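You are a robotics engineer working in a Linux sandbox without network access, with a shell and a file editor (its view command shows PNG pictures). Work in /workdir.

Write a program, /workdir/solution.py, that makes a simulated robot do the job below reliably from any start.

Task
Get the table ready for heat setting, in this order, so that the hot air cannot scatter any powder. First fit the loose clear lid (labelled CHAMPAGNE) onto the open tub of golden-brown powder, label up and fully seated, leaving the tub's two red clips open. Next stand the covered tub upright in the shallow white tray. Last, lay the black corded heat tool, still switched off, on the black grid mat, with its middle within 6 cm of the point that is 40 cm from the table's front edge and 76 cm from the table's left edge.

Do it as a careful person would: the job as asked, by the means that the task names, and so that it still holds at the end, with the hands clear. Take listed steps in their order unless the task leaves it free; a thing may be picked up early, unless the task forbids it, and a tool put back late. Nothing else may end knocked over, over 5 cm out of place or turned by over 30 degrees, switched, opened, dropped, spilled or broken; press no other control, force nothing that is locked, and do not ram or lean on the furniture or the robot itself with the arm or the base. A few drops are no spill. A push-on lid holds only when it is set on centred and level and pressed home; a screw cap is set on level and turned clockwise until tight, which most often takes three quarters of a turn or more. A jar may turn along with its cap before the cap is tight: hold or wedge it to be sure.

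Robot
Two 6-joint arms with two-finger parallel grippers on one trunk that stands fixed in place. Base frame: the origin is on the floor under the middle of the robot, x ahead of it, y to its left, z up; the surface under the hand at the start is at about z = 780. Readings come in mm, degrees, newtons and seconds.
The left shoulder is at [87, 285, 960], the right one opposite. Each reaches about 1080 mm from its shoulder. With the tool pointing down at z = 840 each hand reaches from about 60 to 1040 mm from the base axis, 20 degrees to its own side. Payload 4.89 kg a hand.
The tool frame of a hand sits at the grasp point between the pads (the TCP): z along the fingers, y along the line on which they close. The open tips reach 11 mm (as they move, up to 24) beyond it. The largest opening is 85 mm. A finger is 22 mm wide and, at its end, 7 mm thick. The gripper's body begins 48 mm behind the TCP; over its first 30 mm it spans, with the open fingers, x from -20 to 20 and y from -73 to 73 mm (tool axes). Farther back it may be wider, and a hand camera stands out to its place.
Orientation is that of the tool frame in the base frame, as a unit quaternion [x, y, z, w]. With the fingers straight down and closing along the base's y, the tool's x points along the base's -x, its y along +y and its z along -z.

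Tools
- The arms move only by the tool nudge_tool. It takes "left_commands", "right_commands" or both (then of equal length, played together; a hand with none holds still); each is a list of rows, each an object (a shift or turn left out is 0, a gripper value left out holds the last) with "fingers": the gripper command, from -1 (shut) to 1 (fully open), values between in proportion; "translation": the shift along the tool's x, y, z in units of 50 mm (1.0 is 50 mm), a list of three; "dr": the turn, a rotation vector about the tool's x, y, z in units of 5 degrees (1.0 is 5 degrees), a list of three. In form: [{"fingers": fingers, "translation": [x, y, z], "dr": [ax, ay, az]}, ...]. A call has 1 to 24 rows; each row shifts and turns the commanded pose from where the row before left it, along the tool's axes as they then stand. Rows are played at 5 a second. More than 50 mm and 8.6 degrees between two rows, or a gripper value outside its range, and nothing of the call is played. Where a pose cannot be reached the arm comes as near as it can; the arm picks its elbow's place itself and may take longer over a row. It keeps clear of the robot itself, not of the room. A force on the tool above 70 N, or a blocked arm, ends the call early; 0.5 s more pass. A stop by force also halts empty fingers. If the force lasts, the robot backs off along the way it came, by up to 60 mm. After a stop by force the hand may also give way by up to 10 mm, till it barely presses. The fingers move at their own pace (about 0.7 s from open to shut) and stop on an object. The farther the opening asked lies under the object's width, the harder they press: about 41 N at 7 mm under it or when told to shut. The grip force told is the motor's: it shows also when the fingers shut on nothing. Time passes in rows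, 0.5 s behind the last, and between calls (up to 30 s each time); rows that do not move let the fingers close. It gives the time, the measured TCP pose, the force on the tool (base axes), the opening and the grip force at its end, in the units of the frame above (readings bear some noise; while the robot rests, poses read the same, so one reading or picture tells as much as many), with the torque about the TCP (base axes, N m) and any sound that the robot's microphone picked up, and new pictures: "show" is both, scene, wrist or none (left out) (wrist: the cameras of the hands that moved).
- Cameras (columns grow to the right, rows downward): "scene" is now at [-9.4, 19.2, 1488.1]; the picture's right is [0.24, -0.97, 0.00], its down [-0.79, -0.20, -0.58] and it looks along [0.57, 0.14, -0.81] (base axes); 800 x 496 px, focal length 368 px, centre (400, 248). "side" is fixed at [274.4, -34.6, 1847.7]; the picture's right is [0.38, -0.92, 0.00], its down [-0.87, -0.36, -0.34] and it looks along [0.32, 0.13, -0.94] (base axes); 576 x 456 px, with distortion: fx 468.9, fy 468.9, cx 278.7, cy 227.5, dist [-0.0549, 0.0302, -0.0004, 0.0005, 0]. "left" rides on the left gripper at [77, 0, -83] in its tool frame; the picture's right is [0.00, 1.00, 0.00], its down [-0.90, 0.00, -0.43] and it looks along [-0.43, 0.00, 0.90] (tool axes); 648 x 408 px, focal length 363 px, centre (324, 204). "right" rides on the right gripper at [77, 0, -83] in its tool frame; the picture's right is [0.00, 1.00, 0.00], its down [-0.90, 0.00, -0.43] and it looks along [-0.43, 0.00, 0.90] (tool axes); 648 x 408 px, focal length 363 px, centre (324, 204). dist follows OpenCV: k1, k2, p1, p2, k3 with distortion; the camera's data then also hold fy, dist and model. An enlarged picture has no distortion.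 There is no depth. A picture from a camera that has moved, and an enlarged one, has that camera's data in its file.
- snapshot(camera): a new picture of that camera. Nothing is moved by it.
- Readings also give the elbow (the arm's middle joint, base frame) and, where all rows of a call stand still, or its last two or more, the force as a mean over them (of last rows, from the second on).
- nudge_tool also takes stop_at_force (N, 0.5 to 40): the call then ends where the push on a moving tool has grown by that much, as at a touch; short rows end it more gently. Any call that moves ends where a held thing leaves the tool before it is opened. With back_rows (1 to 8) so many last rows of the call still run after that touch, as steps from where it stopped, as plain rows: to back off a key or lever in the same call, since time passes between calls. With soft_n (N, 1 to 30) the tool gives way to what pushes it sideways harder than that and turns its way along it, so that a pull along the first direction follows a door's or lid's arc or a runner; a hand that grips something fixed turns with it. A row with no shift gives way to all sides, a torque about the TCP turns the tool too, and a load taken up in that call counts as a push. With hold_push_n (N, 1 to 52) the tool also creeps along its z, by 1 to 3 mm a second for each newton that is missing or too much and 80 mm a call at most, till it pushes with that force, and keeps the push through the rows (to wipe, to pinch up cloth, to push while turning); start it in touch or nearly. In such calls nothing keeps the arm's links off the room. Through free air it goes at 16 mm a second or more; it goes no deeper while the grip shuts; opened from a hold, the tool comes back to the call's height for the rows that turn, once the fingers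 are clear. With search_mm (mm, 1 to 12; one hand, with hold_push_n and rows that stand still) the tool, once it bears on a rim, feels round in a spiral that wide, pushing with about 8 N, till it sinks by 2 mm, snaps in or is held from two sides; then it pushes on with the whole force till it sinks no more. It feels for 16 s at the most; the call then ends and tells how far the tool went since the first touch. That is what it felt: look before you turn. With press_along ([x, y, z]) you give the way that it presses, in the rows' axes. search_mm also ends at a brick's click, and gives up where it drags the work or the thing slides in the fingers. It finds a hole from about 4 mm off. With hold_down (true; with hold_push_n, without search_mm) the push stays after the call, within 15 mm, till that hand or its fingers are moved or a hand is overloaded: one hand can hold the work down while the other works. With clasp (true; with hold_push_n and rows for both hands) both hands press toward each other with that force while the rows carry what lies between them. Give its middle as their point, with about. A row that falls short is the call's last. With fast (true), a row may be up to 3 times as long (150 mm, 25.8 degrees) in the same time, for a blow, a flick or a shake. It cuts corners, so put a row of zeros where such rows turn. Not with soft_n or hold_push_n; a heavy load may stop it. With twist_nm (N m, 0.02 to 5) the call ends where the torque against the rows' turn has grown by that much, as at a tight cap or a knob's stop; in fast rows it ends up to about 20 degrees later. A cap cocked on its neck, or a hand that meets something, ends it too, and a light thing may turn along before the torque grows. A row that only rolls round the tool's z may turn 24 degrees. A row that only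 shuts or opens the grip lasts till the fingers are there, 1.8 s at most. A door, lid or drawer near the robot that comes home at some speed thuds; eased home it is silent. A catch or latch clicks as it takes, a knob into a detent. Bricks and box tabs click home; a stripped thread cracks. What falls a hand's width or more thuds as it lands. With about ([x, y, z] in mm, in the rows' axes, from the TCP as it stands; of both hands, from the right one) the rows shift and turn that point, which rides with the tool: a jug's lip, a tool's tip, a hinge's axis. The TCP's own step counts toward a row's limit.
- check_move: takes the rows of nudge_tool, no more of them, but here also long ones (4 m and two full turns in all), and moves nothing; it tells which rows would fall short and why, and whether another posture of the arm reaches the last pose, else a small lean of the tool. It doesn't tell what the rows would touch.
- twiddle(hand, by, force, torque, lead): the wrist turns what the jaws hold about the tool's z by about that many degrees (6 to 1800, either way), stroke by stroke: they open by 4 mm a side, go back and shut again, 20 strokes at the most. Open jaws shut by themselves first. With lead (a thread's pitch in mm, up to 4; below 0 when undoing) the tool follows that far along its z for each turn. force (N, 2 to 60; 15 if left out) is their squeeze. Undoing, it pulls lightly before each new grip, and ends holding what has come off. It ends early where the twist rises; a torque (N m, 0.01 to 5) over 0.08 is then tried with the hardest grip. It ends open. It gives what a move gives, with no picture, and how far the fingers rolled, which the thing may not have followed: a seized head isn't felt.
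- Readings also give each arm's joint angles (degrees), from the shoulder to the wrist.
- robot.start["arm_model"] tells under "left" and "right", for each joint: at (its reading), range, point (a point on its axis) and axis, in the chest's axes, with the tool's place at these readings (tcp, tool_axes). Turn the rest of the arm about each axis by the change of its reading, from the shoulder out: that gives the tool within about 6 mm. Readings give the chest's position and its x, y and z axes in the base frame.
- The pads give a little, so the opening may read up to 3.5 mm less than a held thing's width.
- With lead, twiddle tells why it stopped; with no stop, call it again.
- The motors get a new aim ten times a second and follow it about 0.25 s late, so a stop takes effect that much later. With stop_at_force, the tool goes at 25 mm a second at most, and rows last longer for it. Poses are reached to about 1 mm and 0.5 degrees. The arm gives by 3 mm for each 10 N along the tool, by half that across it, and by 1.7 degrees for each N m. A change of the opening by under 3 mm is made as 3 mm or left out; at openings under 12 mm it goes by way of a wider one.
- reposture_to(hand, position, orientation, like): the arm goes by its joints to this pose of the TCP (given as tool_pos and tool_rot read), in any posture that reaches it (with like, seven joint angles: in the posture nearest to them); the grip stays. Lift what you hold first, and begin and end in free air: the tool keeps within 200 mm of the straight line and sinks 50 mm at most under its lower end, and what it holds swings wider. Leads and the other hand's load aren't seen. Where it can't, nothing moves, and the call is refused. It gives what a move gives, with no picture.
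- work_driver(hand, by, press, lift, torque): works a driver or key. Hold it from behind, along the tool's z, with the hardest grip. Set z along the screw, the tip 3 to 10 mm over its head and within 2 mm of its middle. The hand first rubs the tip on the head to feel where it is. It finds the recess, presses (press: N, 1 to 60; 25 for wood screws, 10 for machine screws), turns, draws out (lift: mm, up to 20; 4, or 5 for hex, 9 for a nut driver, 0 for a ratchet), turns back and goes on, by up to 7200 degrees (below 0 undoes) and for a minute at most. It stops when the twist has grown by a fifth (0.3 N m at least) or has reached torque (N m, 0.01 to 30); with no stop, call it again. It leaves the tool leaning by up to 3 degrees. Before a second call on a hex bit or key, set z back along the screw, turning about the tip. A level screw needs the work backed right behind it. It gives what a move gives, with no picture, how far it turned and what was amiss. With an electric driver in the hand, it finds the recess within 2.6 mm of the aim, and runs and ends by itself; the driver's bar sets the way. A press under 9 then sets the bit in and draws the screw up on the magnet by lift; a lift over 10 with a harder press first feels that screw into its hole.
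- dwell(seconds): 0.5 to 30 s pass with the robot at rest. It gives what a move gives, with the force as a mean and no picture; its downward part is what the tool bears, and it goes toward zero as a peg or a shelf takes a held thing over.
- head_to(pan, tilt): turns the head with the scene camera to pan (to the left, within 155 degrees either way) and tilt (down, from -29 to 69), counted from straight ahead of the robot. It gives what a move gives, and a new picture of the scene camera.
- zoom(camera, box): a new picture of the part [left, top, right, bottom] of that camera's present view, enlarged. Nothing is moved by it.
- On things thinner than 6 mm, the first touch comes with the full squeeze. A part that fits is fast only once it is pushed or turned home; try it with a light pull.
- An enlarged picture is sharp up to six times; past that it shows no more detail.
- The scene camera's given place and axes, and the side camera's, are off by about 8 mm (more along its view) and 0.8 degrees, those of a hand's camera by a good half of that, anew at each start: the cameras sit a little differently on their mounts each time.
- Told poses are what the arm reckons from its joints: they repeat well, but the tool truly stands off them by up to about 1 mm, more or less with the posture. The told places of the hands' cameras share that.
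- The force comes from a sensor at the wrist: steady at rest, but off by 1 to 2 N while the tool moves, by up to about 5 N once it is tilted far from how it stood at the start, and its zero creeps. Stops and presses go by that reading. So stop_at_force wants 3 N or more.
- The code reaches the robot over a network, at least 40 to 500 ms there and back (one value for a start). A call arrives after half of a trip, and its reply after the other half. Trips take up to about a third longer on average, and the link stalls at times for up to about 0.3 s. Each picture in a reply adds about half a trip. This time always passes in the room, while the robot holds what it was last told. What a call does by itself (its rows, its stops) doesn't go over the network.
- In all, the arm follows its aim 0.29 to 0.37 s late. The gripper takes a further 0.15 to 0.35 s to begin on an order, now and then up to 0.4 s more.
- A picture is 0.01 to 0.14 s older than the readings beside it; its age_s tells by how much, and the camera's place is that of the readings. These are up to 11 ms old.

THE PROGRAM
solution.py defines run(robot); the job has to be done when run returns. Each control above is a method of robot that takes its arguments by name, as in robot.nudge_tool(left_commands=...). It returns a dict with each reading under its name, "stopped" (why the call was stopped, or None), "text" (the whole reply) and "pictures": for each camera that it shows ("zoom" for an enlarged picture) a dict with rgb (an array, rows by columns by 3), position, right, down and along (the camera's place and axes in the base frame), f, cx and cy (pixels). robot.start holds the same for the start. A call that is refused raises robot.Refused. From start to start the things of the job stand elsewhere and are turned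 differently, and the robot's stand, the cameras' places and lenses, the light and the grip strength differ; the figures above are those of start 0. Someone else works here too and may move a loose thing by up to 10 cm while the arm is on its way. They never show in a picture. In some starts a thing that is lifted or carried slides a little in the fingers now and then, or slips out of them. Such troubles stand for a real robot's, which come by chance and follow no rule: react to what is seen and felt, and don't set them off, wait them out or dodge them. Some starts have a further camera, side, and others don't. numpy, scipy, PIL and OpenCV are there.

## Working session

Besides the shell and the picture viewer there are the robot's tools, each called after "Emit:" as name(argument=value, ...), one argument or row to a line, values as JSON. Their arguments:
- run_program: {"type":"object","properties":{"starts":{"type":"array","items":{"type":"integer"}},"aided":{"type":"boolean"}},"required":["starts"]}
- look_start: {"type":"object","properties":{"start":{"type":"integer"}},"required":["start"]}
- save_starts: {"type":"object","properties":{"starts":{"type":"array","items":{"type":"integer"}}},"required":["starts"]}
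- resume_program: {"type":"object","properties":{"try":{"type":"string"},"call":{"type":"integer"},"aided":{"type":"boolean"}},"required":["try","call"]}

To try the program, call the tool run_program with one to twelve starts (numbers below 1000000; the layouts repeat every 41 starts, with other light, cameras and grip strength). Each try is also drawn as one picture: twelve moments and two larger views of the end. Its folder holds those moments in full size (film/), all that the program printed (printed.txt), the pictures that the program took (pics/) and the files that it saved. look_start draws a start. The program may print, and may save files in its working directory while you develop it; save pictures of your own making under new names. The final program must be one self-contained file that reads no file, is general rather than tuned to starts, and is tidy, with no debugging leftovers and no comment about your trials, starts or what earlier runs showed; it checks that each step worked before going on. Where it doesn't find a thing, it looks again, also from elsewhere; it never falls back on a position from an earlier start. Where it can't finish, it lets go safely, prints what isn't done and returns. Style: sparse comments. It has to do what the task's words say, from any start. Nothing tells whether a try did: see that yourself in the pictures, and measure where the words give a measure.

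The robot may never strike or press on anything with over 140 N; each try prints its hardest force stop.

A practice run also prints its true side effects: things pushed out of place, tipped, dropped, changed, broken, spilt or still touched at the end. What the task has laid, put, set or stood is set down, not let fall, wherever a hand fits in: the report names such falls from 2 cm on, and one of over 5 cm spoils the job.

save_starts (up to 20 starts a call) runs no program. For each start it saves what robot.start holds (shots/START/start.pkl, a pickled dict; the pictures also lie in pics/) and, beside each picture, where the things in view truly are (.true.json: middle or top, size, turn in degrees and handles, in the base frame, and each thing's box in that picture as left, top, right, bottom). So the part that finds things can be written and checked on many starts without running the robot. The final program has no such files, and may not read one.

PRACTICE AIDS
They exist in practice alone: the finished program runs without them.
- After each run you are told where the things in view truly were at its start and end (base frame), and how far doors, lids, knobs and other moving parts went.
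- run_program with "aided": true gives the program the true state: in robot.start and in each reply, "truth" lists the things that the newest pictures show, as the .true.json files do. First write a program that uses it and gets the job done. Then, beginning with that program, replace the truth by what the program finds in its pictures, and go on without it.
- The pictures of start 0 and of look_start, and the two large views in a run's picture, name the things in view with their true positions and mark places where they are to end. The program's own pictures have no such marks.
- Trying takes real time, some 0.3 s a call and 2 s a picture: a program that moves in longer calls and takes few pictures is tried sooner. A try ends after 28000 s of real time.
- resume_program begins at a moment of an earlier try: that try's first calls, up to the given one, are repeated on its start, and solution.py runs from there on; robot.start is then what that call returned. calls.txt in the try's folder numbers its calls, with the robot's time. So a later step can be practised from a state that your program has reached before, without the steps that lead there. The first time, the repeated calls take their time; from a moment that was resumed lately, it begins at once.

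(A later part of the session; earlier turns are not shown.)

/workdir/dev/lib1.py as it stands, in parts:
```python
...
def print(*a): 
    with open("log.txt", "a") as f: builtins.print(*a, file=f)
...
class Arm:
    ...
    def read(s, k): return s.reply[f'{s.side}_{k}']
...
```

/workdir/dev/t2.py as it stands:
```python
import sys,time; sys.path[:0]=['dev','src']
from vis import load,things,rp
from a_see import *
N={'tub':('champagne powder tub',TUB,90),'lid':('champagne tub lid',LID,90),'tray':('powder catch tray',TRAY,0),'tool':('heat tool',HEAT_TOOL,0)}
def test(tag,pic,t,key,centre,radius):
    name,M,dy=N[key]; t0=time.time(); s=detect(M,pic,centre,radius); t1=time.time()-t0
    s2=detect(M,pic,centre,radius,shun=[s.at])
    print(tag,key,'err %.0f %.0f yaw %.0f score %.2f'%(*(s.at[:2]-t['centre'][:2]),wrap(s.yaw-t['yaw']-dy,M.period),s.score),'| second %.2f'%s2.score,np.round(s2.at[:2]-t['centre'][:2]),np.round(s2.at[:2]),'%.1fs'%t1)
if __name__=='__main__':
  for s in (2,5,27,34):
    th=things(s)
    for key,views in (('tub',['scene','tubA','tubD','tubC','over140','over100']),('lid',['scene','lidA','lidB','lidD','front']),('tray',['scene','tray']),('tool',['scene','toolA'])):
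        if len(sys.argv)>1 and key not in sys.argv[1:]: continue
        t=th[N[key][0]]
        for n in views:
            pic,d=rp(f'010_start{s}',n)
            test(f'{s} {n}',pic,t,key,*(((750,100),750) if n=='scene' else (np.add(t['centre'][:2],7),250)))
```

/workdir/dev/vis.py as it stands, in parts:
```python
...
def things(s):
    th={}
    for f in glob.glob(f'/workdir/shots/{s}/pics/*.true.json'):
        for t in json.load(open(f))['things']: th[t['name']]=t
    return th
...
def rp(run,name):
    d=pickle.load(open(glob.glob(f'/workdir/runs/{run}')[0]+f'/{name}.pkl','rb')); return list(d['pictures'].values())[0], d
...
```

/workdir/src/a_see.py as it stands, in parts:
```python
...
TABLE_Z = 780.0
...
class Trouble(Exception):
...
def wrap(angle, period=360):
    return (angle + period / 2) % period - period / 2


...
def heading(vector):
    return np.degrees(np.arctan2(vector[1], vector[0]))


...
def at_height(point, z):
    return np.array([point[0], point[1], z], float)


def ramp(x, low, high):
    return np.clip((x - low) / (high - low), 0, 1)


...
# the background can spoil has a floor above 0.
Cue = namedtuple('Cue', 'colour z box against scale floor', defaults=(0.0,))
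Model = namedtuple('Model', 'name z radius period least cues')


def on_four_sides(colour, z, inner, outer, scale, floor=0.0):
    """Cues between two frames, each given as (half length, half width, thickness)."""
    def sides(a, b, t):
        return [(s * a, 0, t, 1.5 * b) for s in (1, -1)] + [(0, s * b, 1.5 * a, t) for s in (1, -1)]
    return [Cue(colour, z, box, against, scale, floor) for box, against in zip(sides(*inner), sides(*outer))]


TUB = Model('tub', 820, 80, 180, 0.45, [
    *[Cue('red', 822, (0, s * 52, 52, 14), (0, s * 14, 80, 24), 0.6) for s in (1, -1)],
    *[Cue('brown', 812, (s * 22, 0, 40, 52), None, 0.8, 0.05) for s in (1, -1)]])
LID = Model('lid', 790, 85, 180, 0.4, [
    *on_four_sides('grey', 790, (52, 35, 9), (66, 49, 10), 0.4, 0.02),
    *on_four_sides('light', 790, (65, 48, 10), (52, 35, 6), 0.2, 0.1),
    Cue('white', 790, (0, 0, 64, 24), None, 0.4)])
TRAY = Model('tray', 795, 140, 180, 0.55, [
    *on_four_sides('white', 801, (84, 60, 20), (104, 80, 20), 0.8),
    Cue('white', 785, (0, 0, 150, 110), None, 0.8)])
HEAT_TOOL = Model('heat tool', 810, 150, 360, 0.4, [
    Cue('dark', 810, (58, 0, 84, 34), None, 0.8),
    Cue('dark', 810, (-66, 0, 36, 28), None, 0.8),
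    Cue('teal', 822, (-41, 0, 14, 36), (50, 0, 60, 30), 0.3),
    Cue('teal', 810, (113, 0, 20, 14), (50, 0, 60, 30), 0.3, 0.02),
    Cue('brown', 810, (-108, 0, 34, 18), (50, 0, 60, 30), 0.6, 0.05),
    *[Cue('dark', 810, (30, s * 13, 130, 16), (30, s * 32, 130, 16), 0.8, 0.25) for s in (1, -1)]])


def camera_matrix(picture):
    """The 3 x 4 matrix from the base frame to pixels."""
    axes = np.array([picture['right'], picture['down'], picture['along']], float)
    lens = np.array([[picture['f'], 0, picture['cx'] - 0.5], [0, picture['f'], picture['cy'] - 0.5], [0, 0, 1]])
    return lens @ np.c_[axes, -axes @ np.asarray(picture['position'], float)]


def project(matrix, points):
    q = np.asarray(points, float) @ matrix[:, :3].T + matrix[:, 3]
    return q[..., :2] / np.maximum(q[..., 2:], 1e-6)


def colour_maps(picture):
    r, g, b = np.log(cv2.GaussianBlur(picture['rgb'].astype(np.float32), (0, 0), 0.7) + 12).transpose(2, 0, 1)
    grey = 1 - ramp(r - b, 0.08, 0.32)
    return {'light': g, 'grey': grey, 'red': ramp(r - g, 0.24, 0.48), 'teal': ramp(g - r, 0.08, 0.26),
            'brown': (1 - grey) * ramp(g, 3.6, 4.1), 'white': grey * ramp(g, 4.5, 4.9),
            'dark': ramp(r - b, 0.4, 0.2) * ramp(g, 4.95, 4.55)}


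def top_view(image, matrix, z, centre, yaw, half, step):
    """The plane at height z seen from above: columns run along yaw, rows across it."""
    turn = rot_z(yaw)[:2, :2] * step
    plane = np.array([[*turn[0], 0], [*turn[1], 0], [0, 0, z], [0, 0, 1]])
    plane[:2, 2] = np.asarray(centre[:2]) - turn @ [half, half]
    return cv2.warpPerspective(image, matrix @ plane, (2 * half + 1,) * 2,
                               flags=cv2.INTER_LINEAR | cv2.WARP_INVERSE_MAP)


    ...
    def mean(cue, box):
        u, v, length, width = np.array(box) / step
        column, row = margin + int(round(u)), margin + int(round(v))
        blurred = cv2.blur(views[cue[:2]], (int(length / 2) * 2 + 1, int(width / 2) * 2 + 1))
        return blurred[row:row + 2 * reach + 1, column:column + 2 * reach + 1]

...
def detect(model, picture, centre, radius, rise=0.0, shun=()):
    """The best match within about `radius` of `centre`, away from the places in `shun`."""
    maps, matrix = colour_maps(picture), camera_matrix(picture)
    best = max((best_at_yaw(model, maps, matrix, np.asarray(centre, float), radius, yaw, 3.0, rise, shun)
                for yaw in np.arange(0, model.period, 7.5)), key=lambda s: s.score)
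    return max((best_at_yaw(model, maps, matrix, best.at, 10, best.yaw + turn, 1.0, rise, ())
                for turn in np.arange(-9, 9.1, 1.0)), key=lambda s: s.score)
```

View /workdir/v/m.png

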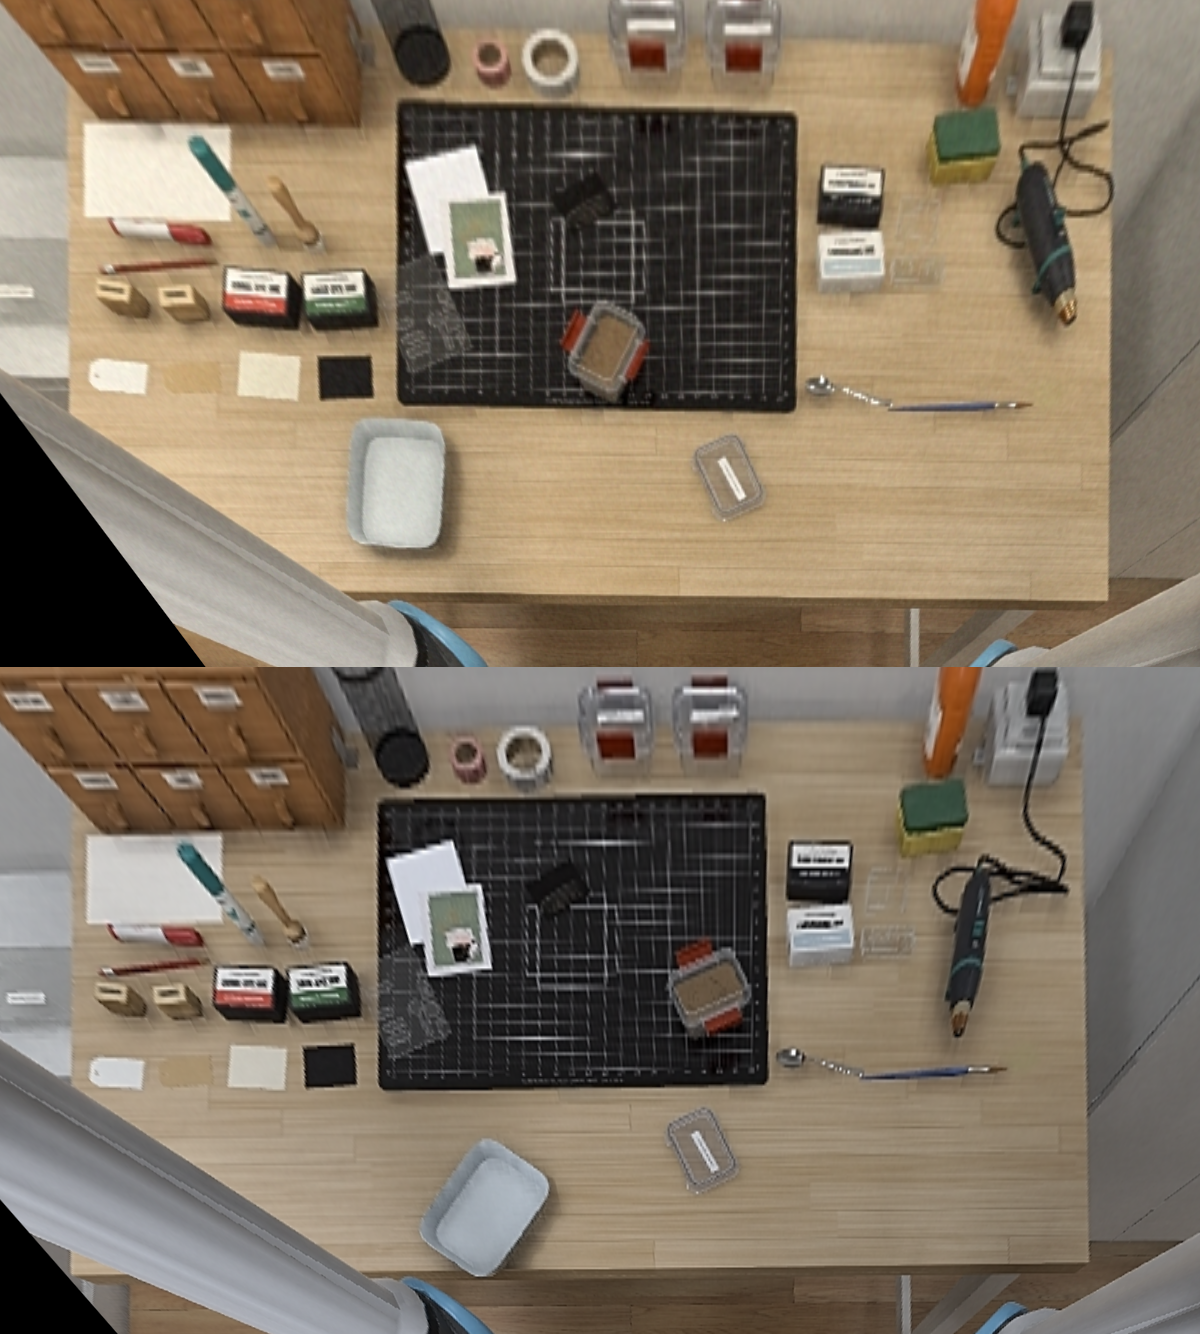

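```bash
cd /workdir; python3 - <<'E'
import re
s=open('src/a_see.py').read()
a=s.index("Cue = namedtuple"); b=s.index("def camera_matrix")
s=s[:a]+'''Cue = namedtuple('Cue', 'colour z box against scale floor', defaults=(0.0,))
Model = namedtuple('Model', 'name z radius yaws least cues')
SIGNS = (1, -1)
QUADRANTS = [(s, t) for s in SIGNS for t in SIGNS]
HALF_TURN, FULL_TURN = np.arange(0, 180, 7.5), np.arange(0, 360, 7.5)


def on_four_sides(colour, z, frame, against, scale, floor=0.0):
    """A cue for each side of a frame, given as (half length, half width, thickness)."""
    def sides(a, b, t):
        return [(s * a, 0, t, 1.5 * b) for s in SIGNS] + [(0, s * b, 1.5 * a, t) for s in SIGNS]
    others = sides(*against) if against else [None] * 4
    return [Cue(colour, z, box, other, scale, floor) for box, other in zip(sides(*frame), others)]


TUB = Model('tub', 820, 80, HALF_TURN, 0.45, [
    *[Cue('red', 822, (s * 13, t * 52, 26, 16), (s * 45, t * 52, 20, 16), 0.4, 0.01) for s, t in QUADRANTS],
    *[Cue('red', 822, (0, s * 52, 52, 16), (0, s * 20, 70, 24), 0.3, 0.02) for s in SIGNS],
    *[Cue('brown', 812, (s * 21, t * 13, 40, 26), None, 0.8, 0.05) for s, t in QUADRANTS],
    *[Cue('grey', 818, (s * 53, 0, 8, 40), None, 0.5, 0.3) for s in SIGNS]])
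LID = Model('lid', 790, 85, HALF_TURN, 0.4, [
    *on_four_sides('grey', 790, (52, 35, 9), (66, 49, 10), 0.4, 0.02),
    *on_four_sides('light', 790, (65, 48, 10), (52, 35, 6), 0.2, 0.1),
    *on_four_sides('pale', 790, (52, 35, 12), None, 1.0, 0.02),
    *[Cue('brown', 790, (0, s * 21, 70, 10), None, 0.5, 0.3) for s in SIGNS],
    Cue('white', 790, (0, 0, 64, 24), None, 0.3)])
TRAY = Model('tray', 795, 140, HALF_TURN, 0.55, [
    *on_four_sides('white', 801, (84, 60, 20), (104, 80, 20), 0.8, 0.05),
    *[Cue('white', 790, (s * 45, t * 33, 80, 56), None, 0.8) for s, t in QUADRANTS],
    Cue('light', 785, (0, 0, 120, 80), (0, 0, 176, 128), 0.05, 0.3)])
HEAT_TOOL = Model('heat tool', 810, 150, FULL_TURN, 0.4, [
    *[Cue('dark', 810, (u, 0, 36, 32), None, 0.8) for u in (-68, 38, 80)],
    *[Cue('teal', 820, (-41, 0, 16, 36), (u, 0, 20, 30), 0.3) for u in (-66, -20)],
    Cue('teal', 810, (114, 0, 22, 16), (70, 0, 50, 30), 0.2, 0.05),
    Cue('copper', 810, (-116, 0, 22, 20), (-70, 0, 30, 30), 0.3, 0.05),
    *[Cue('dark', 810, (20, s * 13, 150, 16), (20, s * 32, 150, 16), 0.8, 0.25) for s in SIGNS]])
TABLE_CORNER = Model('corner of the table', TABLE_Z, 170, [0], 0.5, [
    *[Cue('wood', TABLE_Z, (9, v, 16, 50), (-9, v, 16, 50), 0.2, 0.02) for v in (-27, -80, -130)],
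    *[Cue('wood', TABLE_Z, (u, -9, 50, 16), (u, 9, 50, 16), 0.2, 0.02) for u in (27, 80, 130)]])
TABLE_FRONT = Model('front edge of the table', TABLE_Z, 170, [0], 0.5, [
    Cue('wood', TABLE_Z, (9, v, 16, 60), (-9, v, 16, 60), 0.2, 0.1) for v in (-120, -60, 0, 60, 120)])


'''+s[b:]
a=s.index("def colour_maps"); b=s.index("def top_view")
s=s[:a]+'''def colour_maps(picture):
    r, g, b = np.log(cv2.GaussianBlur(picture['rgb'].astype(np.float32), (0, 0), 0.7) + 12).transpose(2, 0, 1)
    grey = ramp(r - b, 0.32, 0.08)
    return {'light': g, 'grey': grey, 'pale': ramp(g, 4.2, 4.7), 'white': grey * ramp(g, 4.5, 4.9),
            'dark': ramp(r - b, 0.4, 0.2) * ramp(g, 4.95, 4.55),
            'red': ramp(r - g, 0.14, 0.5), 'copper': ramp(r - b, 0.3, 0.7),
            'teal': ramp(g - r, 0.08, 0.26) * ramp(abs(g - b), 0.22, 0.1) * ramp(g, 5.2, 4.9),
            'brown': (1 - grey) * ramp(g, 3.6, 4.1), 'wood': g * ramp(r - b, 0.0, 0.06)}


'''+s[b:]
s=s.replace("for yaw in np.arange(0, model.period, 7.5))","for yaw in model.yaws)")
s+='''

# ---------------------------------------------------------------- measuring the lid and the rim

# A line: a rounded rectangle at a depth under the thing's top, brighter (1) or darker (-1) than
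# its flanks.
Line = namedtuple('Line', 'half_length half_width corner depth flank sign')
LID_LINES = [Line(51.75, 35.4, 12.8, 0.6, 1.5, -1), Line(46.2, 29.5, 9.0, 4.15, 1.3, 1)]
RIM_LINES = [Line(49.5, 33.1, 11.0, 0.0, 1.3, 1)]
Fit = namedtuple('Fit', 'at yaw pitch score')


def line_points(line, count=40):
    """Points inside, on and outside a line, as an array of 3 by 4 * count by 3."""
    a, b, r = line[:3]
    arc = np.pi * r / 2
    s = (np.arange(count) + 0.5) / count * (a + b - 2 * r + arc)
    angle = np.clip((s - (b - r)) / r, 0, np.pi / 2)
    normal = np.c_[np.cos(angle), np.sin(angle)]
    core = np.c_[a - r - np.maximum(s - (b - r) - arc, 0), np.minimum(s, b - r)]
    rings = [np.concatenate([(core + (r + k * line.flank) * normal) * q for q in QUADRANTS]) for k in (-1, 0, 1)]
    return np.dstack([rings, np.full((3, 4 * count), -line.depth)])


def fit_lines(lines, picture, at, yaw, spread):
    """The pose that lays the lines best on the picture, within a spread of (xy, z, yaw, pitch)."""
    image = cv2.GaussianBlur(np.log(picture['rgb'][..., 1:].astype(np.float32).mean(2) + 25), (0, 0), 0.7)
    matrix = camera_matrix(picture)
    points = np.stack([line_points(line) for line in lines])
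    signs = np.array([line.sign for line in lines])[:, None]

    def scores(poses):
        turns = Rotation.from_euler('ZY', poses[:, 3:], degrees=True).as_matrix()
        q = (matrix[:, :3] @ turns).astype(np.float32) @ points.reshape(-1, 3).T.astype(np.float32)
        q += (poses[:, :3] @ matrix[:, :3].T + matrix[:, 3]).astype(np.float32)[..., None]
        seen = cv2.remap(image, q[:, 0] / q[:, 2], q[:, 1] / q[:, 2], cv2.INTER_LINEAR,
                         borderMode=cv2.BORDER_REPLICATE).reshape(-1, *points.shape[:3])
        return np.tanh(signs * (seen[:, :, 1] - (seen[:, :, 0] + seen[:, :, 2]) / 2) / 0.25).mean((1, 2))

    random = np.random.default_rng(0)
    spread = np.array([spread[0], *spread], float)
    poses = np.array([*at, yaw, 0.0]) + spread * random.uniform(-1, 1, (12000, 5))
    jitter = np.minimum(spread, [1.2, 1.2, 2.0, 1.2, 1.5])
    for keep in (80, 60, 40, 30, 20, 15, 10, 10, 10, 10, 10, 10, 10, 10):
        poses = poses[np.argsort(-scores(poses))[:keep]]
        poses = np.r_[poses, np.repeat(poses, 25, 0) + jitter * random.standard_normal((25 * keep, 5))]
        jitter = jitter * 0.78
    found = scores(poses)
    best = poses[np.argmax(found)]
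    return Fit(best[:3], best[3], best[4], float(found.max()))
'''
open('src/a_see.py','w').write(s)
E
sed -i 's/wrap(s.yaw-t\[.yaw.\]-dy,M.period)/wrap(s.yaw-t["yaw"]-dy,len(M.yaws)*7.5)/' dev/t2.py; python3 dev/t2.py
cat > dev/t4.py <<'E'
import sys,time; sys.path[:0]=['dev','src']
from vis import load,things,rp
from a_see import *
np.set_printoptions(precision=2,suppress=True,linewidth=200)
for s in (2,5,27,34):
    th=things(s); g=np.array(th['glass mat']['top']); lid=th['champagne tub lid']; tub=th['champagne powder tub']
    c=detect(TABLE_CORNER,rp(f'010_start{s}','corner')[0],(380,950),300); print(s,'corner',c.at-g-[-400,760,-6],c.yaw,c.score)
    c=detect(TABLE_FRONT,rp(f'010_start{s}','front')[0],(380,300),200); print(s,'front',c.at-g-[-400,0,-6],c.yaw,c.score)
    for n in 'lidA lidB lidC lidD lidE lidF'.split():
        pic,d=rp(f'010_start{s}',n); t0=time.time(); k=detect(LID,pic,lid['centre'],100); f=fit_lines(LID_LINES,pic,at_height(k.at,792),k.yaw,(7,7,6,0))
        print(s,n,f.at-at_height(lid['centre'],792),'%.2f score %.2f  %.1fs'%(wrap(f.yaw-25,180),f.score,time.time()-t0))
    for n in 'tubA tubB tubC tubD'.split():
        pic,d=rp(f'010_start{s}',n); k=detect(TUB,pic,tub['centre'],100); f=fit_lines(RIM_LINES,pic,at_height(k.at,828),k.yaw,(7,7,7,0))
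        print(s,n,f.at-at_height(tub['centre'],828),'%.2f score %.2f'%(wrap(f.yaw-90-tub['yaw'],180),f.score))
    for n in 'held over140 over100 over70 over50'.split():
        pic,d=rp(f'010_start{s}',n); p,R=d['pose']; y=heading(-R[:,0]); o=''
        for pitch in (0,6):
            f=fit_lines(LID_LINES,pic,p-[0,0,6],y,(7,7,5,pitch)); o+=f'{R.T@(f.at-p)} yaw {f.yaw-y:.2f} pitch {f.pitch:.2f} score {f.score:.2f} | '
        print(s,n,o)
E
python3 dev/t4.py
```

```text
2 scene tub err 8 6 yaw -1 score 0.92 | second 0.83 [ 619. -600.] [1348. -421.] 0.9s
2 tubA tub err 4 -1 yaw 0 score 0.93 | second 0.36 [-56.   6.] [673. 185.] 0.1s
2 tubD tub err -1 -3 yaw 0 score 0.92 | second 0.65 [346. -91.] [1075.   88.] 0.1s
2 tubC tub err -2 -2 yaw 2 score 0.93 | second 0.38 [-32.  18.] [697. 197.] 0.2s
2 over140 tub err 2 -4 yaw 2 score 0.73 | second 0.35 [-46.  -7.] [683. 172.] 0.2s
2 over100 tub err -0 -6 yaw -2 score 0.67 | second 0.38 [-31.  17.] [698. 196.] 0.1s
2 scene lid err 3 6 yaw -2 score 0.75 | second 0.57 [ 545. -351.] [1115. -351.] 1.0s
2 lidA lid err -1 4 yaw 0 score 0.81 | second 0.44 [-204.   52.] [366.  52.] 0.2s
2 lidB lid err -3 -0 yaw -2 score 0.79 | second 0.41 [ -80. -149.] [ 490. -149.] 0.2s
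2 lidD lid err 4 -2 yaw -0 score 0.84 | second 0.45 [-30. -14.] [540. -14.] 0.2s
2 front lid err -0 4 yaw -0 score 0.62 | second 0.49 [ 83. 111.] [653. 111.] 0.2s
2 scene tray err 12 8 yaw 0 score 0.84 | second 0.68 [-320. -922.] [ 221. -426.] 0.7s
2 tray tray err 1 -2 yaw 0 score 0.85 | second 0.49 [37. -5.] [578. 491.] 0.2s
2 scene tool err 1 17 yaw -5 score 0.61 | second 0.49 [-633.  887.] [277. 408.] 1.6s
2 toolA tool err 9 -1 yaw -1 score 0.86 | second 0.45 [50. 14.] [ 960. -465.] 0.4s
5 scene tub err -7 -1 yaw -2 score 0.92 | second 0.86 [ 362. -347.] [1146. -312.] 0.8s
5 tubA tub err 5 5 yaw -2 score 0.94 | second 0.24 [-29. -88.] [755. -53.] 0.1s
5 tubD tub err 5 -1 yaw -4 score 0.93 | second 0.27 [-24. -76.] [760. -41.] 0.1s
5 tubC tub err 4 1 yaw -2 score 0.94 | second 0.26 [ 11. -36.] [795.  -1.] 0.1s
5 over140 tub err 6 -1 yaw -0 score 0.53 | second 0.19 [-86. -50.] [698. -15.] 0.1s
5 over100 tub err 6 2 yaw -2 score 0.44 | second 0.19 [-85. -47.] [699. -12.] 0.1s
5 scene lid err -6 -3 yaw 1 score 0.77 | second 0.56 [ 412. -174.] [ 982. -124.] 0.9s
5 lidA lid err -4 1 yaw -0 score 0.78 | second 0.46 [-183.   48.] [387.  98.] 0.2s
5 lidB lid err 6 1 yaw -2 score 0.76 | second 0.42 [ -24. -145.] [546. -95.] 0.2s
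5 lidD lid err 4 5 yaw -0 score 0.83 | second 0.48 [  4. 156.] [574. 206.] 0.2s
5 front lid err 3 9 yaw -4 score 0.62 | second 0.43 [45. 39.] [615.  89.] 0.2s
5 scene tray err -5 -8 yaw 0 score 0.81 | second 0.72 [436.  53.] [910. 434.] 0.9s
5 tray tray err 5 2 yaw 0 score 0.82 | second 0.47 [ 60. -28.] [534. 353.] 0.2s
5 scene tool err 8 4 yaw -0 score 0.62 | second 0.61 [154.  24.] [ 997. -330.] 1.5s
5 toolA tool err -2 -5 yaw -0 score 0.88 | second 0.61 [ 66. -10.] [ 909. -364.] 0.4s
27 scene tub err -9 3 yaw 2 score 0.91 | second 0.84 [ 318. -691.] [1139. -405.] 0.6s
27 tubA tub err 1 0 yaw 0 score 0.94 | second 0.33 [156. 315.] [977. 601.] 0.2s
27 tubD tub err -3 -2 yaw 4 score 0.92 | second 0.56 [ 68. 334.] [889. 620.] 0.1s
27 tubC tub err -6 -1 yaw 2 score 0.92 | second 0.27 [24. 10.] [845. 296.] 0.1s
27 over140 tub err -2 0 yaw 2 score 0.59 | second 0.20 [308. -32.] [1129.  254.] 0.1s
27 over100 tub err -5 -3 yaw 3 score 0.56 | second 0.19 [25. 14.] [846. 300.] 0.1s
27 scene lid err -8 9 yaw 0 score 0.76 | second 0.57 [ 511. -351.] [1081. -401.] 1.0s
27 lidA lid err -1 -2 yaw 0 score 0.83 | second 0.46 [-221.   48.] [349.  -2.] 0.2s
27 lidB lid err 1 2 yaw -2 score 0.80 | second 0.52 [ -71. -141.] [ 499. -191.] 0.2s
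27 lidD lid err 1 1 yaw -0 score 0.86 | second 0.54 [  50. -145.] [ 620. -195.] 0.2s
27 front lid err -3 16 yaw -26 score 0.59 | second 0.41 [ 79. 148.] [649.  98.] 0.2s
27 scene tray err -4 6 yaw -1 score 0.84 | second 0.70 [486. 368.] [977. 808.] 0.6s
27 tray tray err 2 1 yaw 0 score 0.84 | second 0.57 [-20.  23.] [471. 463.] 0.2s
27 scene tool err -11 12 yaw -2 score 0.81 | second 0.50 [-344.  -68.] [ 263. -369.] 1.0s
27 toolA tool err 0 -2 yaw -1 score 0.88 | second 0.60 [ 7. 65.] [ 614. -236.] 0.3s
34 scene tub err 4 -2 yaw -1 score 0.93 | second 0.83 [ 557. -767.] [1232. -434.] 0.5s
34 tubA tub err 1 -0 yaw -1 score 0.94 | second 0.29 [-106.  -32.] [569. 301.] 0.1s
34 tubD tub err -1 -1 yaw -4 score 0.92 | second 0.60 [ 284. -207.] [959. 126.] 0.1s
34 tubC tub err -4 -3 yaw -2 score 0.78 | second 0.25 [-46.  -8.] [629. 325.] 0.1s
34 over140 tub err 3 -2 yaw -6 score 0.63 | second 0.27 [-8. 30.] [667. 363.] 0.1s
34 over100 tub err -2 2 yaw -9 score 0.47 | second 0.23 [-95. -28.] [580. 305.] 0.1s
34 scene lid err -2 -3 yaw -0 score 0.76 | second 0.57 [ 541. -365.] [1011. -365.] 0.9s
34 lidA lid err -0 -1 yaw 0 score 0.86 | second 0.43 [-200.   58.] [270.  58.] 0.2s
34 lidB lid err 0 2 yaw -2 score 0.79 | second 0.43 [ 28. -38.] [498. -38.] 0.2s
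34 lidD lid err -0 1 yaw -0 score 0.86 | second 0.42 [ 14. 149.] [484. 149.] 0.2s
34 front lid err 6 7 yaw 2 score 0.73 | second 0.41 [-33.  -2.] [437.  -2.] 0.2s
34 scene tray err 4 -0 yaw 2 score 0.80 | second 0.78 [-312.  171.] [ 95. 606.] 0.6s
34 tray tray err 2 1 yaw 0 score 0.84 | second 0.50 [10. 35.] [417. 470.] 0.2s
34 scene tool err -8 -9 yaw 2 score 0.61 | second 0.47 [-370.   80.] [ 159. -348.] 1.1s
34 toolA tool err 2 -1 yaw 0 score 0.88 | second 0.60 [-12. -71.] [ 517. -499.] 0.3s
2 corner [ 1. -1.  0.] 0.0 0.9486193794719955
2 front [ -88.72 -153.6     0.  ] -4.0 1.0
2 lidA [0.68 2.78 4.03] -0.41 score 0.53  0.5s
2 lidB [-3.35 -2.27  2.09] -0.57 score 0.57  0.3s
2 lidC [ 1.1  -2.62  1.3 ] -0.31 score 0.85  0.3s
2 lidD [ 1.96 -1.65  1.07] -0.52 score 0.82  0.3s
2 lidE [ 0.34 -2.77  2.88] -0.12 score 0.64  0.3s
2 lidF [ 1.16 -2.73  1.14] -0.38 score 0.85  0.3s
2 tubA [ 0.52 -2.43  3.16] 0.01 score 0.68
2 tubB [ 2.43 -0.17  1.47] -0.24 score 0.77
2 tubC [-1.4  -3.53  0.64] -0.06 score 0.90
2 tubD [-2.29 -2.85  2.36] 0.13 score 0.71
2 held [ 1.59 -3.02  4.68] yaw -0.38 pitch 0.00 score 0.73 | [ 1.47 -3.05  5.04] yaw -0.39 pitch -0.49 score 0.74 | 
2 over140 [ 1.7  -4.27  5.14] yaw -0.64 pitch 0.00 score 0.80 | [ 1.44 -4.34  5.89] yaw -0.45 pitch -0.86 score 0.82 | 
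2 over100 [ 1.55 -3.99  5.22] yaw -0.64 pitch 0.00 score 0.80 | [ 1.33 -4.06  5.99] yaw -0.52 pitch -0.88 score 0.83 | 
2 over70 [ 1.39 -4.    4.77] yaw -0.38 pitch 0.00 score 0.81 | [ 1.13 -3.97  5.51] yaw -0.45 pitch -0.88 score 0.83 | 
2 over50 [ 1.42 -4.25  4.76] yaw -0.62 pitch 0.00 score 0.79 | [ 1.4  -4.28  5.14] yaw -0.59 pitch -0.56 score 0.79 | 
5 corner [-216.18  121.64    0.  ] -6.0 0.9999594945423664
5 front [-82.9   96.74   0.  ] -3.0 1.0
5 lidA [-4.32  0.58  3.08] -0.41 score 0.47  0.3s
5 lidB [ 4.98 -0.5   2.15] -0.44 score 0.60  0.3s
5 lidC [0.68 5.28 1.3 ] -0.42 score 0.84  0.4s
5 lidD [1.35 5.45 0.62] -0.38 score 0.79  0.3s
5 lidE [-0.1   5.16  3.07] -0.32 score 0.62  0.5s
5 lidF [0.69 5.25 1.04] -0.38 score 0.85  0.4s
5 tubA [2.29 4.15 3.42] -0.83 score 0.70
5 tubB [0.79 5.19 1.85] -0.81 score 0.83
5 tubC [ 4.7  -0.68  1.19] -0.77 score 0.78
5 tubD [4.33 0.27 2.36] -0.65 score 0.55
5 held [-2.24  4.54  6.  ] yaw -0.42 pitch 0.00 score 0.72 | [-2.26  4.56  6.04] yaw -0.42 pitch -0.02 score 0.72 | 
5 over140 [-1.88  3.55  8.61] yaw -0.29 pitch 0.00 score 0.65 | [-2.06  3.57  9.01] yaw -0.21 pitch -0.45 score 0.66 | 
5 over100 [-1.75  3.39  8.94] yaw -0.26 pitch 0.00 score 0.67 | [-1.89  3.39  9.34] yaw -0.18 pitch -0.41 score 0.68 | 
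5 over70 [-2.1   3.82  8.83] yaw -0.21 pitch 0.00 score 0.72 | [-2.22  3.84  9.25] yaw -0.30 pitch -0.38 score 0.73 | 
5 over50 [-1.89  3.85  9.28] yaw -0.38 pitch 0.00 score 0.69 | [-2.04  3.91  9.75] yaw -0.39 pitch -0.43 score 0.70 | 
27 corner [-244.  231.    0.] 0.0 0.9974020253820147
27 front [-83.85 188.79   0.  ] -3.0 1.0
27 lidA [-0.32 -2.87  5.66] -0.51 score 0.40  0.5s
27 lidB [1.07 1.32 3.6 ] -0.34 score 0.50  0.3s
27 lidC [-2.35  0.28  3.66] -0.25 score 0.81  0.3s
27 lidD [-0.26  1.08  4.25] -0.38 score 0.75  0.4s
27 lidE [-3.78 -0.74  4.05] -0.20 score 0.54  0.4s
27 lidF [-2.35  0.08  3.49] -0.20 score 0.81  0.6s
27 tubA [-1.63  1.03  6.82] -0.18 score 0.49
27 tubB [-0.12  1.72  4.34] -0.18 score 0.67
27 tubC [-2.52 -0.9   3.93] 0.17 score 0.61
27 tubD [-3.57 -2.81  4.25] -0.08 score 0.40
27 held [2.81 1.02 2.89] yaw -0.35 pitch 0.00 score 0.69 | [2.72 1.03 3.15] yaw -0.36 pitch -0.41 score 0.70 | 
27 over140 [2.58 1.79 2.64] yaw -0.48 pitch 0.00 score 0.54 | [2.42 1.72 3.38] yaw -0.32 pitch -0.96 score 0.55 | 
27 over100 [2.85 1.59 2.75] yaw -0.49 pitch 0.00 score 0.63 | [2.75 1.56 3.26] yaw -0.44 pitch -0.78 score 0.65 | 
27 over70 [2.87 1.62 3.  ] yaw -0.55 pitch 0.00 score 0.63 | [2.72 1.61 3.53] yaw -0.46 pitch -0.84 score 0.64 | 
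27 over50 [2.72 1.3  3.32] yaw -0.40 pitch 0.00 score 0.66 | [2.64 1.32 3.78] yaw -0.38 pitch -0.77 score 0.68 | 
34 corner [348.  -4.   0.] -1.0 0.9792266471895995
34 front [  14.97 -143.78    0.  ] -5.0 1.0
34 lidA [-0.06  2.09 -2.05] 0.11 score 0.65  0.5s
34 lidB [ 1.76 -2.99 -3.17] -0.06 score 0.61  0.4s
34 lidC [ 2.43  0.59 -3.36] 0.02 score 0.86  0.4s
34 lidD [ 1.23 -0.59 -3.8 ] 0.13 score 0.87  0.4s
34 lidE [ 3.17  0.11 -0.79] -0.15 score 0.64  0.4s
34 lidF [ 2.22  0.35 -3.51] 0.01 score 0.87  0.4s
34 tubA [ 3.45 -0.97 -1.39] -0.19 score 0.85
34 tubB [ 2.8   1.12 -3.3 ] -0.09 score 0.85
34 tubC [ 3.07 -2.86 -3.65] -0.39 score 0.92
34 tubD [ 3.17 -3.36 -1.83] -0.41 score 0.81
34 held [-1.51 -0.16 10.14] yaw 0.02 pitch 0.00 score 0.75 | [-1.64 -0.19 10.8 ] yaw -0.08 pitch -0.72 score 0.79 | 
34 over140 [-1.79  0.6  10.36] yaw 0.11 pitch 0.00 score 0.84 | [-2.08  0.68 11.26] yaw -0.16 pitch -0.82 score 0.86 | 
34 over100 [-2.04  0.42 10.11] yaw 0.21 pitch 0.00 score 0.84 | [-2.31  0.45 10.97] yaw 0.13 pitch -0.78 score 0.86 | 
34 over70 [-1.93  0.43  9.88] yaw 0.11 pitch 0.00 score 0.86 | [-2.13  0.4  10.77] yaw 0.11 pitch -0.88 score 0.89 | 
34 over50 [-2.08  0.92  9.99] yaw -0.02 pitch 0.00 score 0.84 | [-2.4   0.83 11.04] yaw -0.08 pitch -1.01 score 0.88 | 
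```

```bash
cd /workdir; cat > dev/t5.py <<'E'
import sys,time; sys.path[:0]=['dev','src']
from vis import load,things,rp
import numpy as np,cv2
rows=[]
for s in (2,5):
    ims=[rp(f'010_start{s}',n)[0]['rgb'] for n in ('held','over140','over70','over50')]
    rows+= [cv2.resize(i[250:290,150:500],None,fx=4,fy=4,interpolation=cv2.INTER_CUBIC) for i in ims]
cv2.imwrite('v/m.png',np.vstack(rows)[...,::-1])
E
python3 dev/t5.py; grep -n "grip\|move" runs/010_start2/log.txt | tail -12 | cut -c1-220
```

```text
16:move [570.   0. 826.] left [571.2, 0.3, 827.0] F [0.4, 0.7, 0.3] M [-0.1, 0.04, 0.0] o 85.2 0.1 t 41.8 []
17:move [570.   0. 786.] left [571.3, 0.3, 790.4] F [0.0, 1.6, 1.5] M [-0.19, 0.01, 0.01] o 85.2 0.2 t 45.5 ['stopped in row 14 (left hand): the force on the tool changed by as much as was asked; the ']
18:move [5.713e+02 3.000e-01 7.974e+02] left [571.2, 0.2, 797.2] F [0.1, 1.0, -0.4] M [-0.14, 0.03, -0.02] o 85.2 0.0 t 46.4 []
19:grip 68 left [571.2, 0.2, 797.5] F [0.3, 0.8, 0.0] M [-0.09, 0.02, -0.03] o 78.5 28.0 t 47.8 []
20:move [5.713e+02 3.000e-01 8.274e+02] left [571.2, 0.1, 827.0] F [0.2, 0.9, 0.1] M [-0.13, 0.04, -0.02] o 78.5 27.8 t 49.1 []
21:move [5.713e+02 3.000e-01 8.874e+02] left [571.2, 0.3, 887.6] F [0.1, 1.1, -0.5] M [-0.16, 0.0, -0.01] o 78.5 27.9 t 50.4 []
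22:move [729. 179. 947.] left [728.4, 179.2, 946.7] F [-0.2, 0.5, 0.7] M [-0.08, -0.05, -0.02] o 78.5 27.0 t 52.7 []
23:move [729. 179. 907.] left [728.7, 179.2, 907.4] F [0.5, 0.1, 0.5] M [-0.02, 0.07, 0.02] o 78.5 28.2 t 53.7 []
24:move [729. 179. 877.] left [728.4, 179.3, 877.3] F [0.1, 0.2, 0.7] M [-0.02, 0.02, 0.02] o 78.5 27.0 t 54.8 []
25:move [729. 179. 857.] left [728.7, 179.5, 857.4] F [0.1, 0.9, 0.0] M [-0.12, 0.02, 0.01] o 78.5 27.1 t 55.8 []
26:move [ 845.1 -479.  1020. ] right [844.5, -478.3, 1019.9] F [0.0, -0.2, -0.6] M [0.02, -0.01, 0.03] o 85.2 0.1 t 58.7 []
27:move [ 910. -479.  915.] right [909.4, -478.8, 915.0] F [0.2, 1.0, -0.2] M [-0.12, 0.04, 0.03] o 85.2 0.2 t 60.1 []
```

View /workdir/v/m.png

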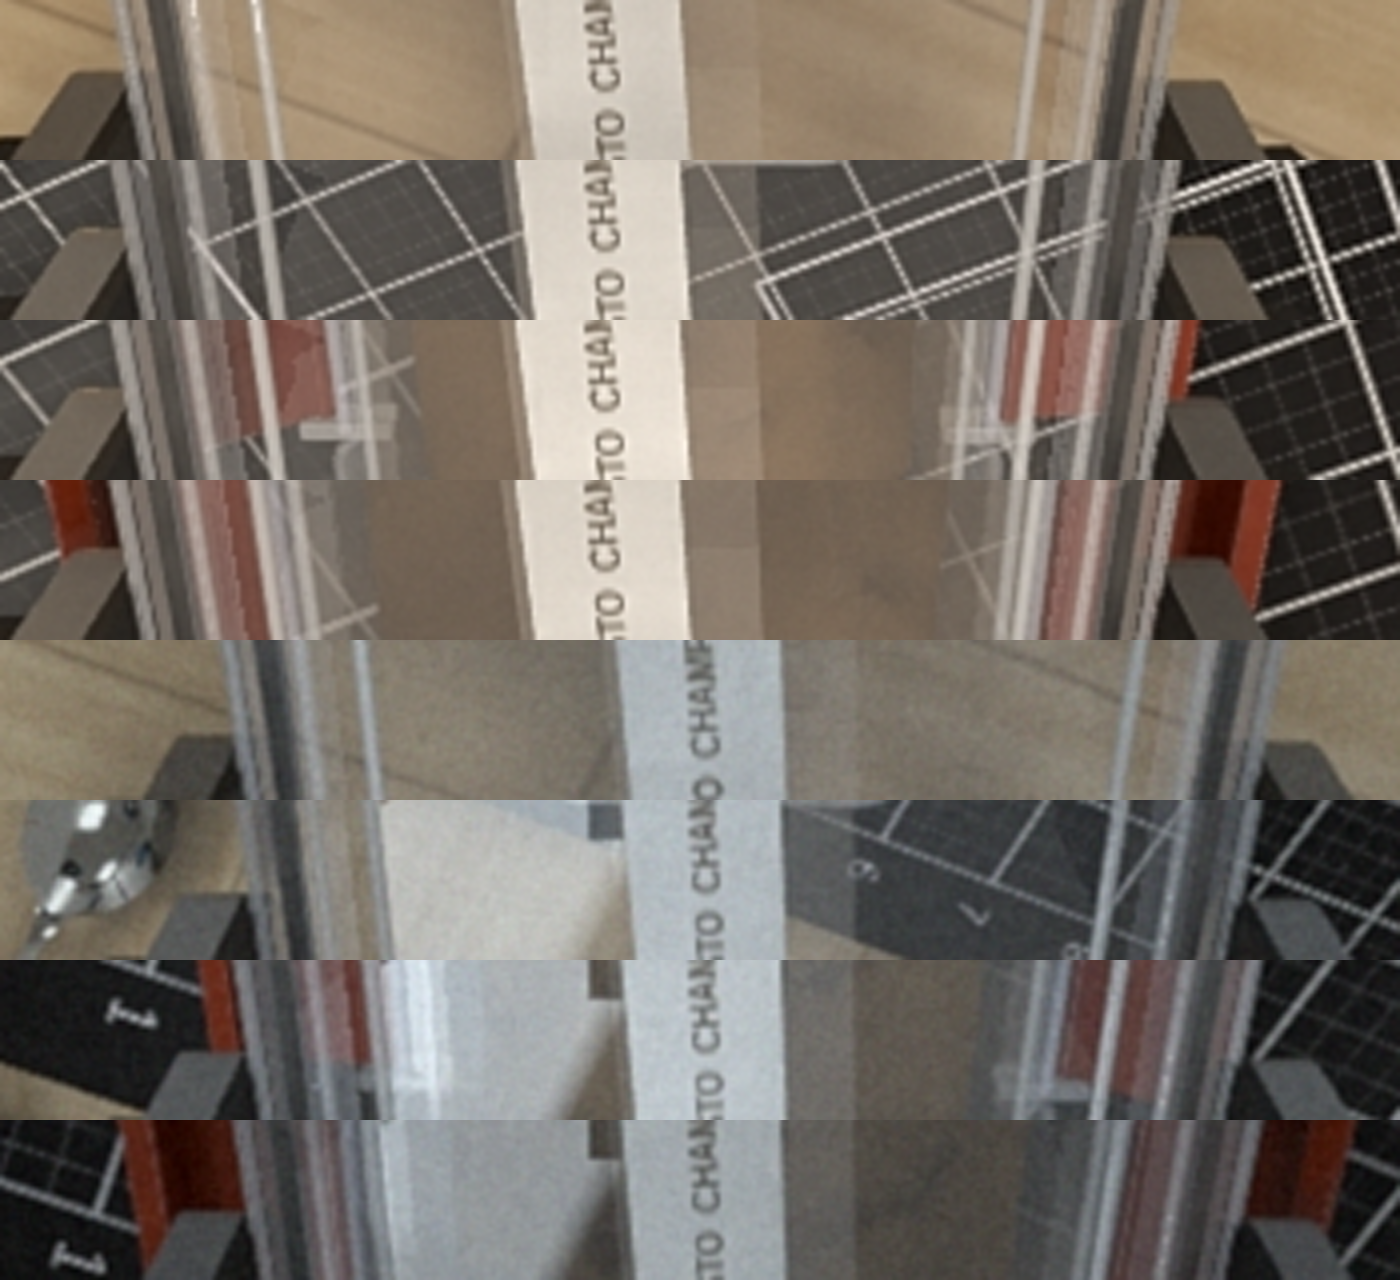

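```bash
cd /workdir; cat > dev/t6.py <<'E'
import sys,time; sys.path[:0]=['dev','src']
from vis import *
np.set_printoptions(precision=2,suppress=True,linewidth=200)
for s in (2,5):
    for n in 'lidF held over140 over100 over70 over50'.split():
        pic,d=rp(f'010_start{s}',n); p,R=d['pose']
        print(s,n,R.T@(pic['position']-p),R.T@pic['right']*57.3, d.get('left_tool_pos'),p,d['opening'])
print(d.keys(), d['text'], {k:v for k,v in pic.items() if k!='rgb'})
E
python3 dev/t6.py; grep -n "grip\|move" runs/010_start5/log.txt | tail -9 | cut -c1-220; grep -i -B1 -A3 "slid\|slip" runs/010_start5/*.txt | head -20; cat runs/010_start5/printed.txt | head -30
```

```text
2 lidF [ 77.66   0.52 -83.38] [-0.01 57.3  -0.05] None [571.2   0.3 827. ] 85.2
2 held [ 77.72   0.7  -83.73] [-0.04 57.3  -0.04] None [571.2   0.1 827. ] 78.5
2 over140 [ 78.05  -0.25 -83.33] [-0.12 57.3   0.02] None [728.4 179.2 946.7] 78.5
2 over100 [ 77.91  -0.04 -83.24] [-0.04 57.3   0.04] None [728.7 179.2 907.4] 78.5
2 over70 [ 77.69  -0.04 -83.64] [-0.02 57.3   0.03] None [728.4 179.3 877.3] 78.5
2 over50 [ 77.74  -0.4  -83.63] [-0.01 57.3   0.05] None [728.7 179.5 857.4] 78.5
5 lidF [ 77.     0.83 -82.75] [-0.12 57.3   0.12] None [570.8  50.6 825.2] 85.1
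5 held [ 77.14   1.01 -82.85] [-0.13 57.3   0.14] None [570.5  50.6 827.7] 78.4
5 over140 [ 77.82  -0.28 -83.42] [-0.01 57.31 -0.08] None [783.8  35.2 947.5] 78.1
5 over100 [ 77.75  -0.21 -83.28] [-0.06 57.3   0.01] None [783.5  35.  907.9] 78.1
5 over70 [ 77.41  -0.06 -83.33] [-0.05 57.3  -0.14] None [783.4  35.9 877.9] 78.1
5 over50 [ 77.59   0.16 -82.98] [-0.06 57.3   0.03] None [783.7  35.5 858. ] 78.1
dict_keys(['stopped', 'text', 'taken', 'truth', 'pictures', 'pose', 'side', 'opening']) taken {'position': array([751.5, 106.3, 940.8]), 'right': array([0.91, 0.41, 0.  ]), 'down': array([ 0.37, -0.82,  0.43]), 'along': array([ 0.18, -0.39, -0.9 ]), 'f': 362.9, 'cx': 324.0, 'cy': 204.0, 'age_s': 0.111}
19:grip 68 left [570.6, 50.4, 798.4] F [-0.2, 0.7, -0.3] M [-0.09, 0.01, -0.01] o 78.4 35.0 t 53.5 []
20:move [570.5  50.7 827.8] left [570.5, 50.6, 827.7] F [0.3, 0.6, -0.7] M [-0.08, 0.04, -0.02] o 78.4 34.8 t 55.0 []
21:move [570.5  50.7 887.8] left [569.7, 50.8, 887.5] F [0.1, 0.6, -1.1] M [-0.09, 0.01, -0.04] o 78.4 35.4 t 56.6 []
22:move [784.  35. 947.] left [783.8, 35.2, 947.5] F [-0.1, 0.5, -0.3] M [-0.09, -0.02, -0.01] o 78.1 33.6 t 59.9 []
23:move [784.  35. 907.] left [783.5, 35.0, 907.9] F [0.3, 0.5, -0.9] M [-0.07, 0.03, 0.0] o 78.1 33.6 t 61.2 []
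24:move [784.  35. 877.] left [783.4, 35.9, 877.9] F [0.0, 0.3, -0.4] M [-0.03, 0.0, 0.0] o 78.1 33.3 t 62.6 []
25:move [784.  35. 857.] left [783.7, 35.5, 858.0] F [0.4, 0.6, -0.6] M [-0.07, 0.04, 0.0] o 78.1 34.5 t 64.0 []
26:move [ 778.1 -354.  1020. ] right [778.2, -352.7, 1020.6] F [0.1, -0.2, -0.3] M [0.04, -0.02, 0.0] o 85.1 0.0 t 67.1 []
27:move [ 843. -354.  915.] right [843.8, -353.2, 914.9] F [-0.5, -0.4, -0.6] M [0.05, -0.08, 0.0] o 85.1 0.0 t 68.9 []
```

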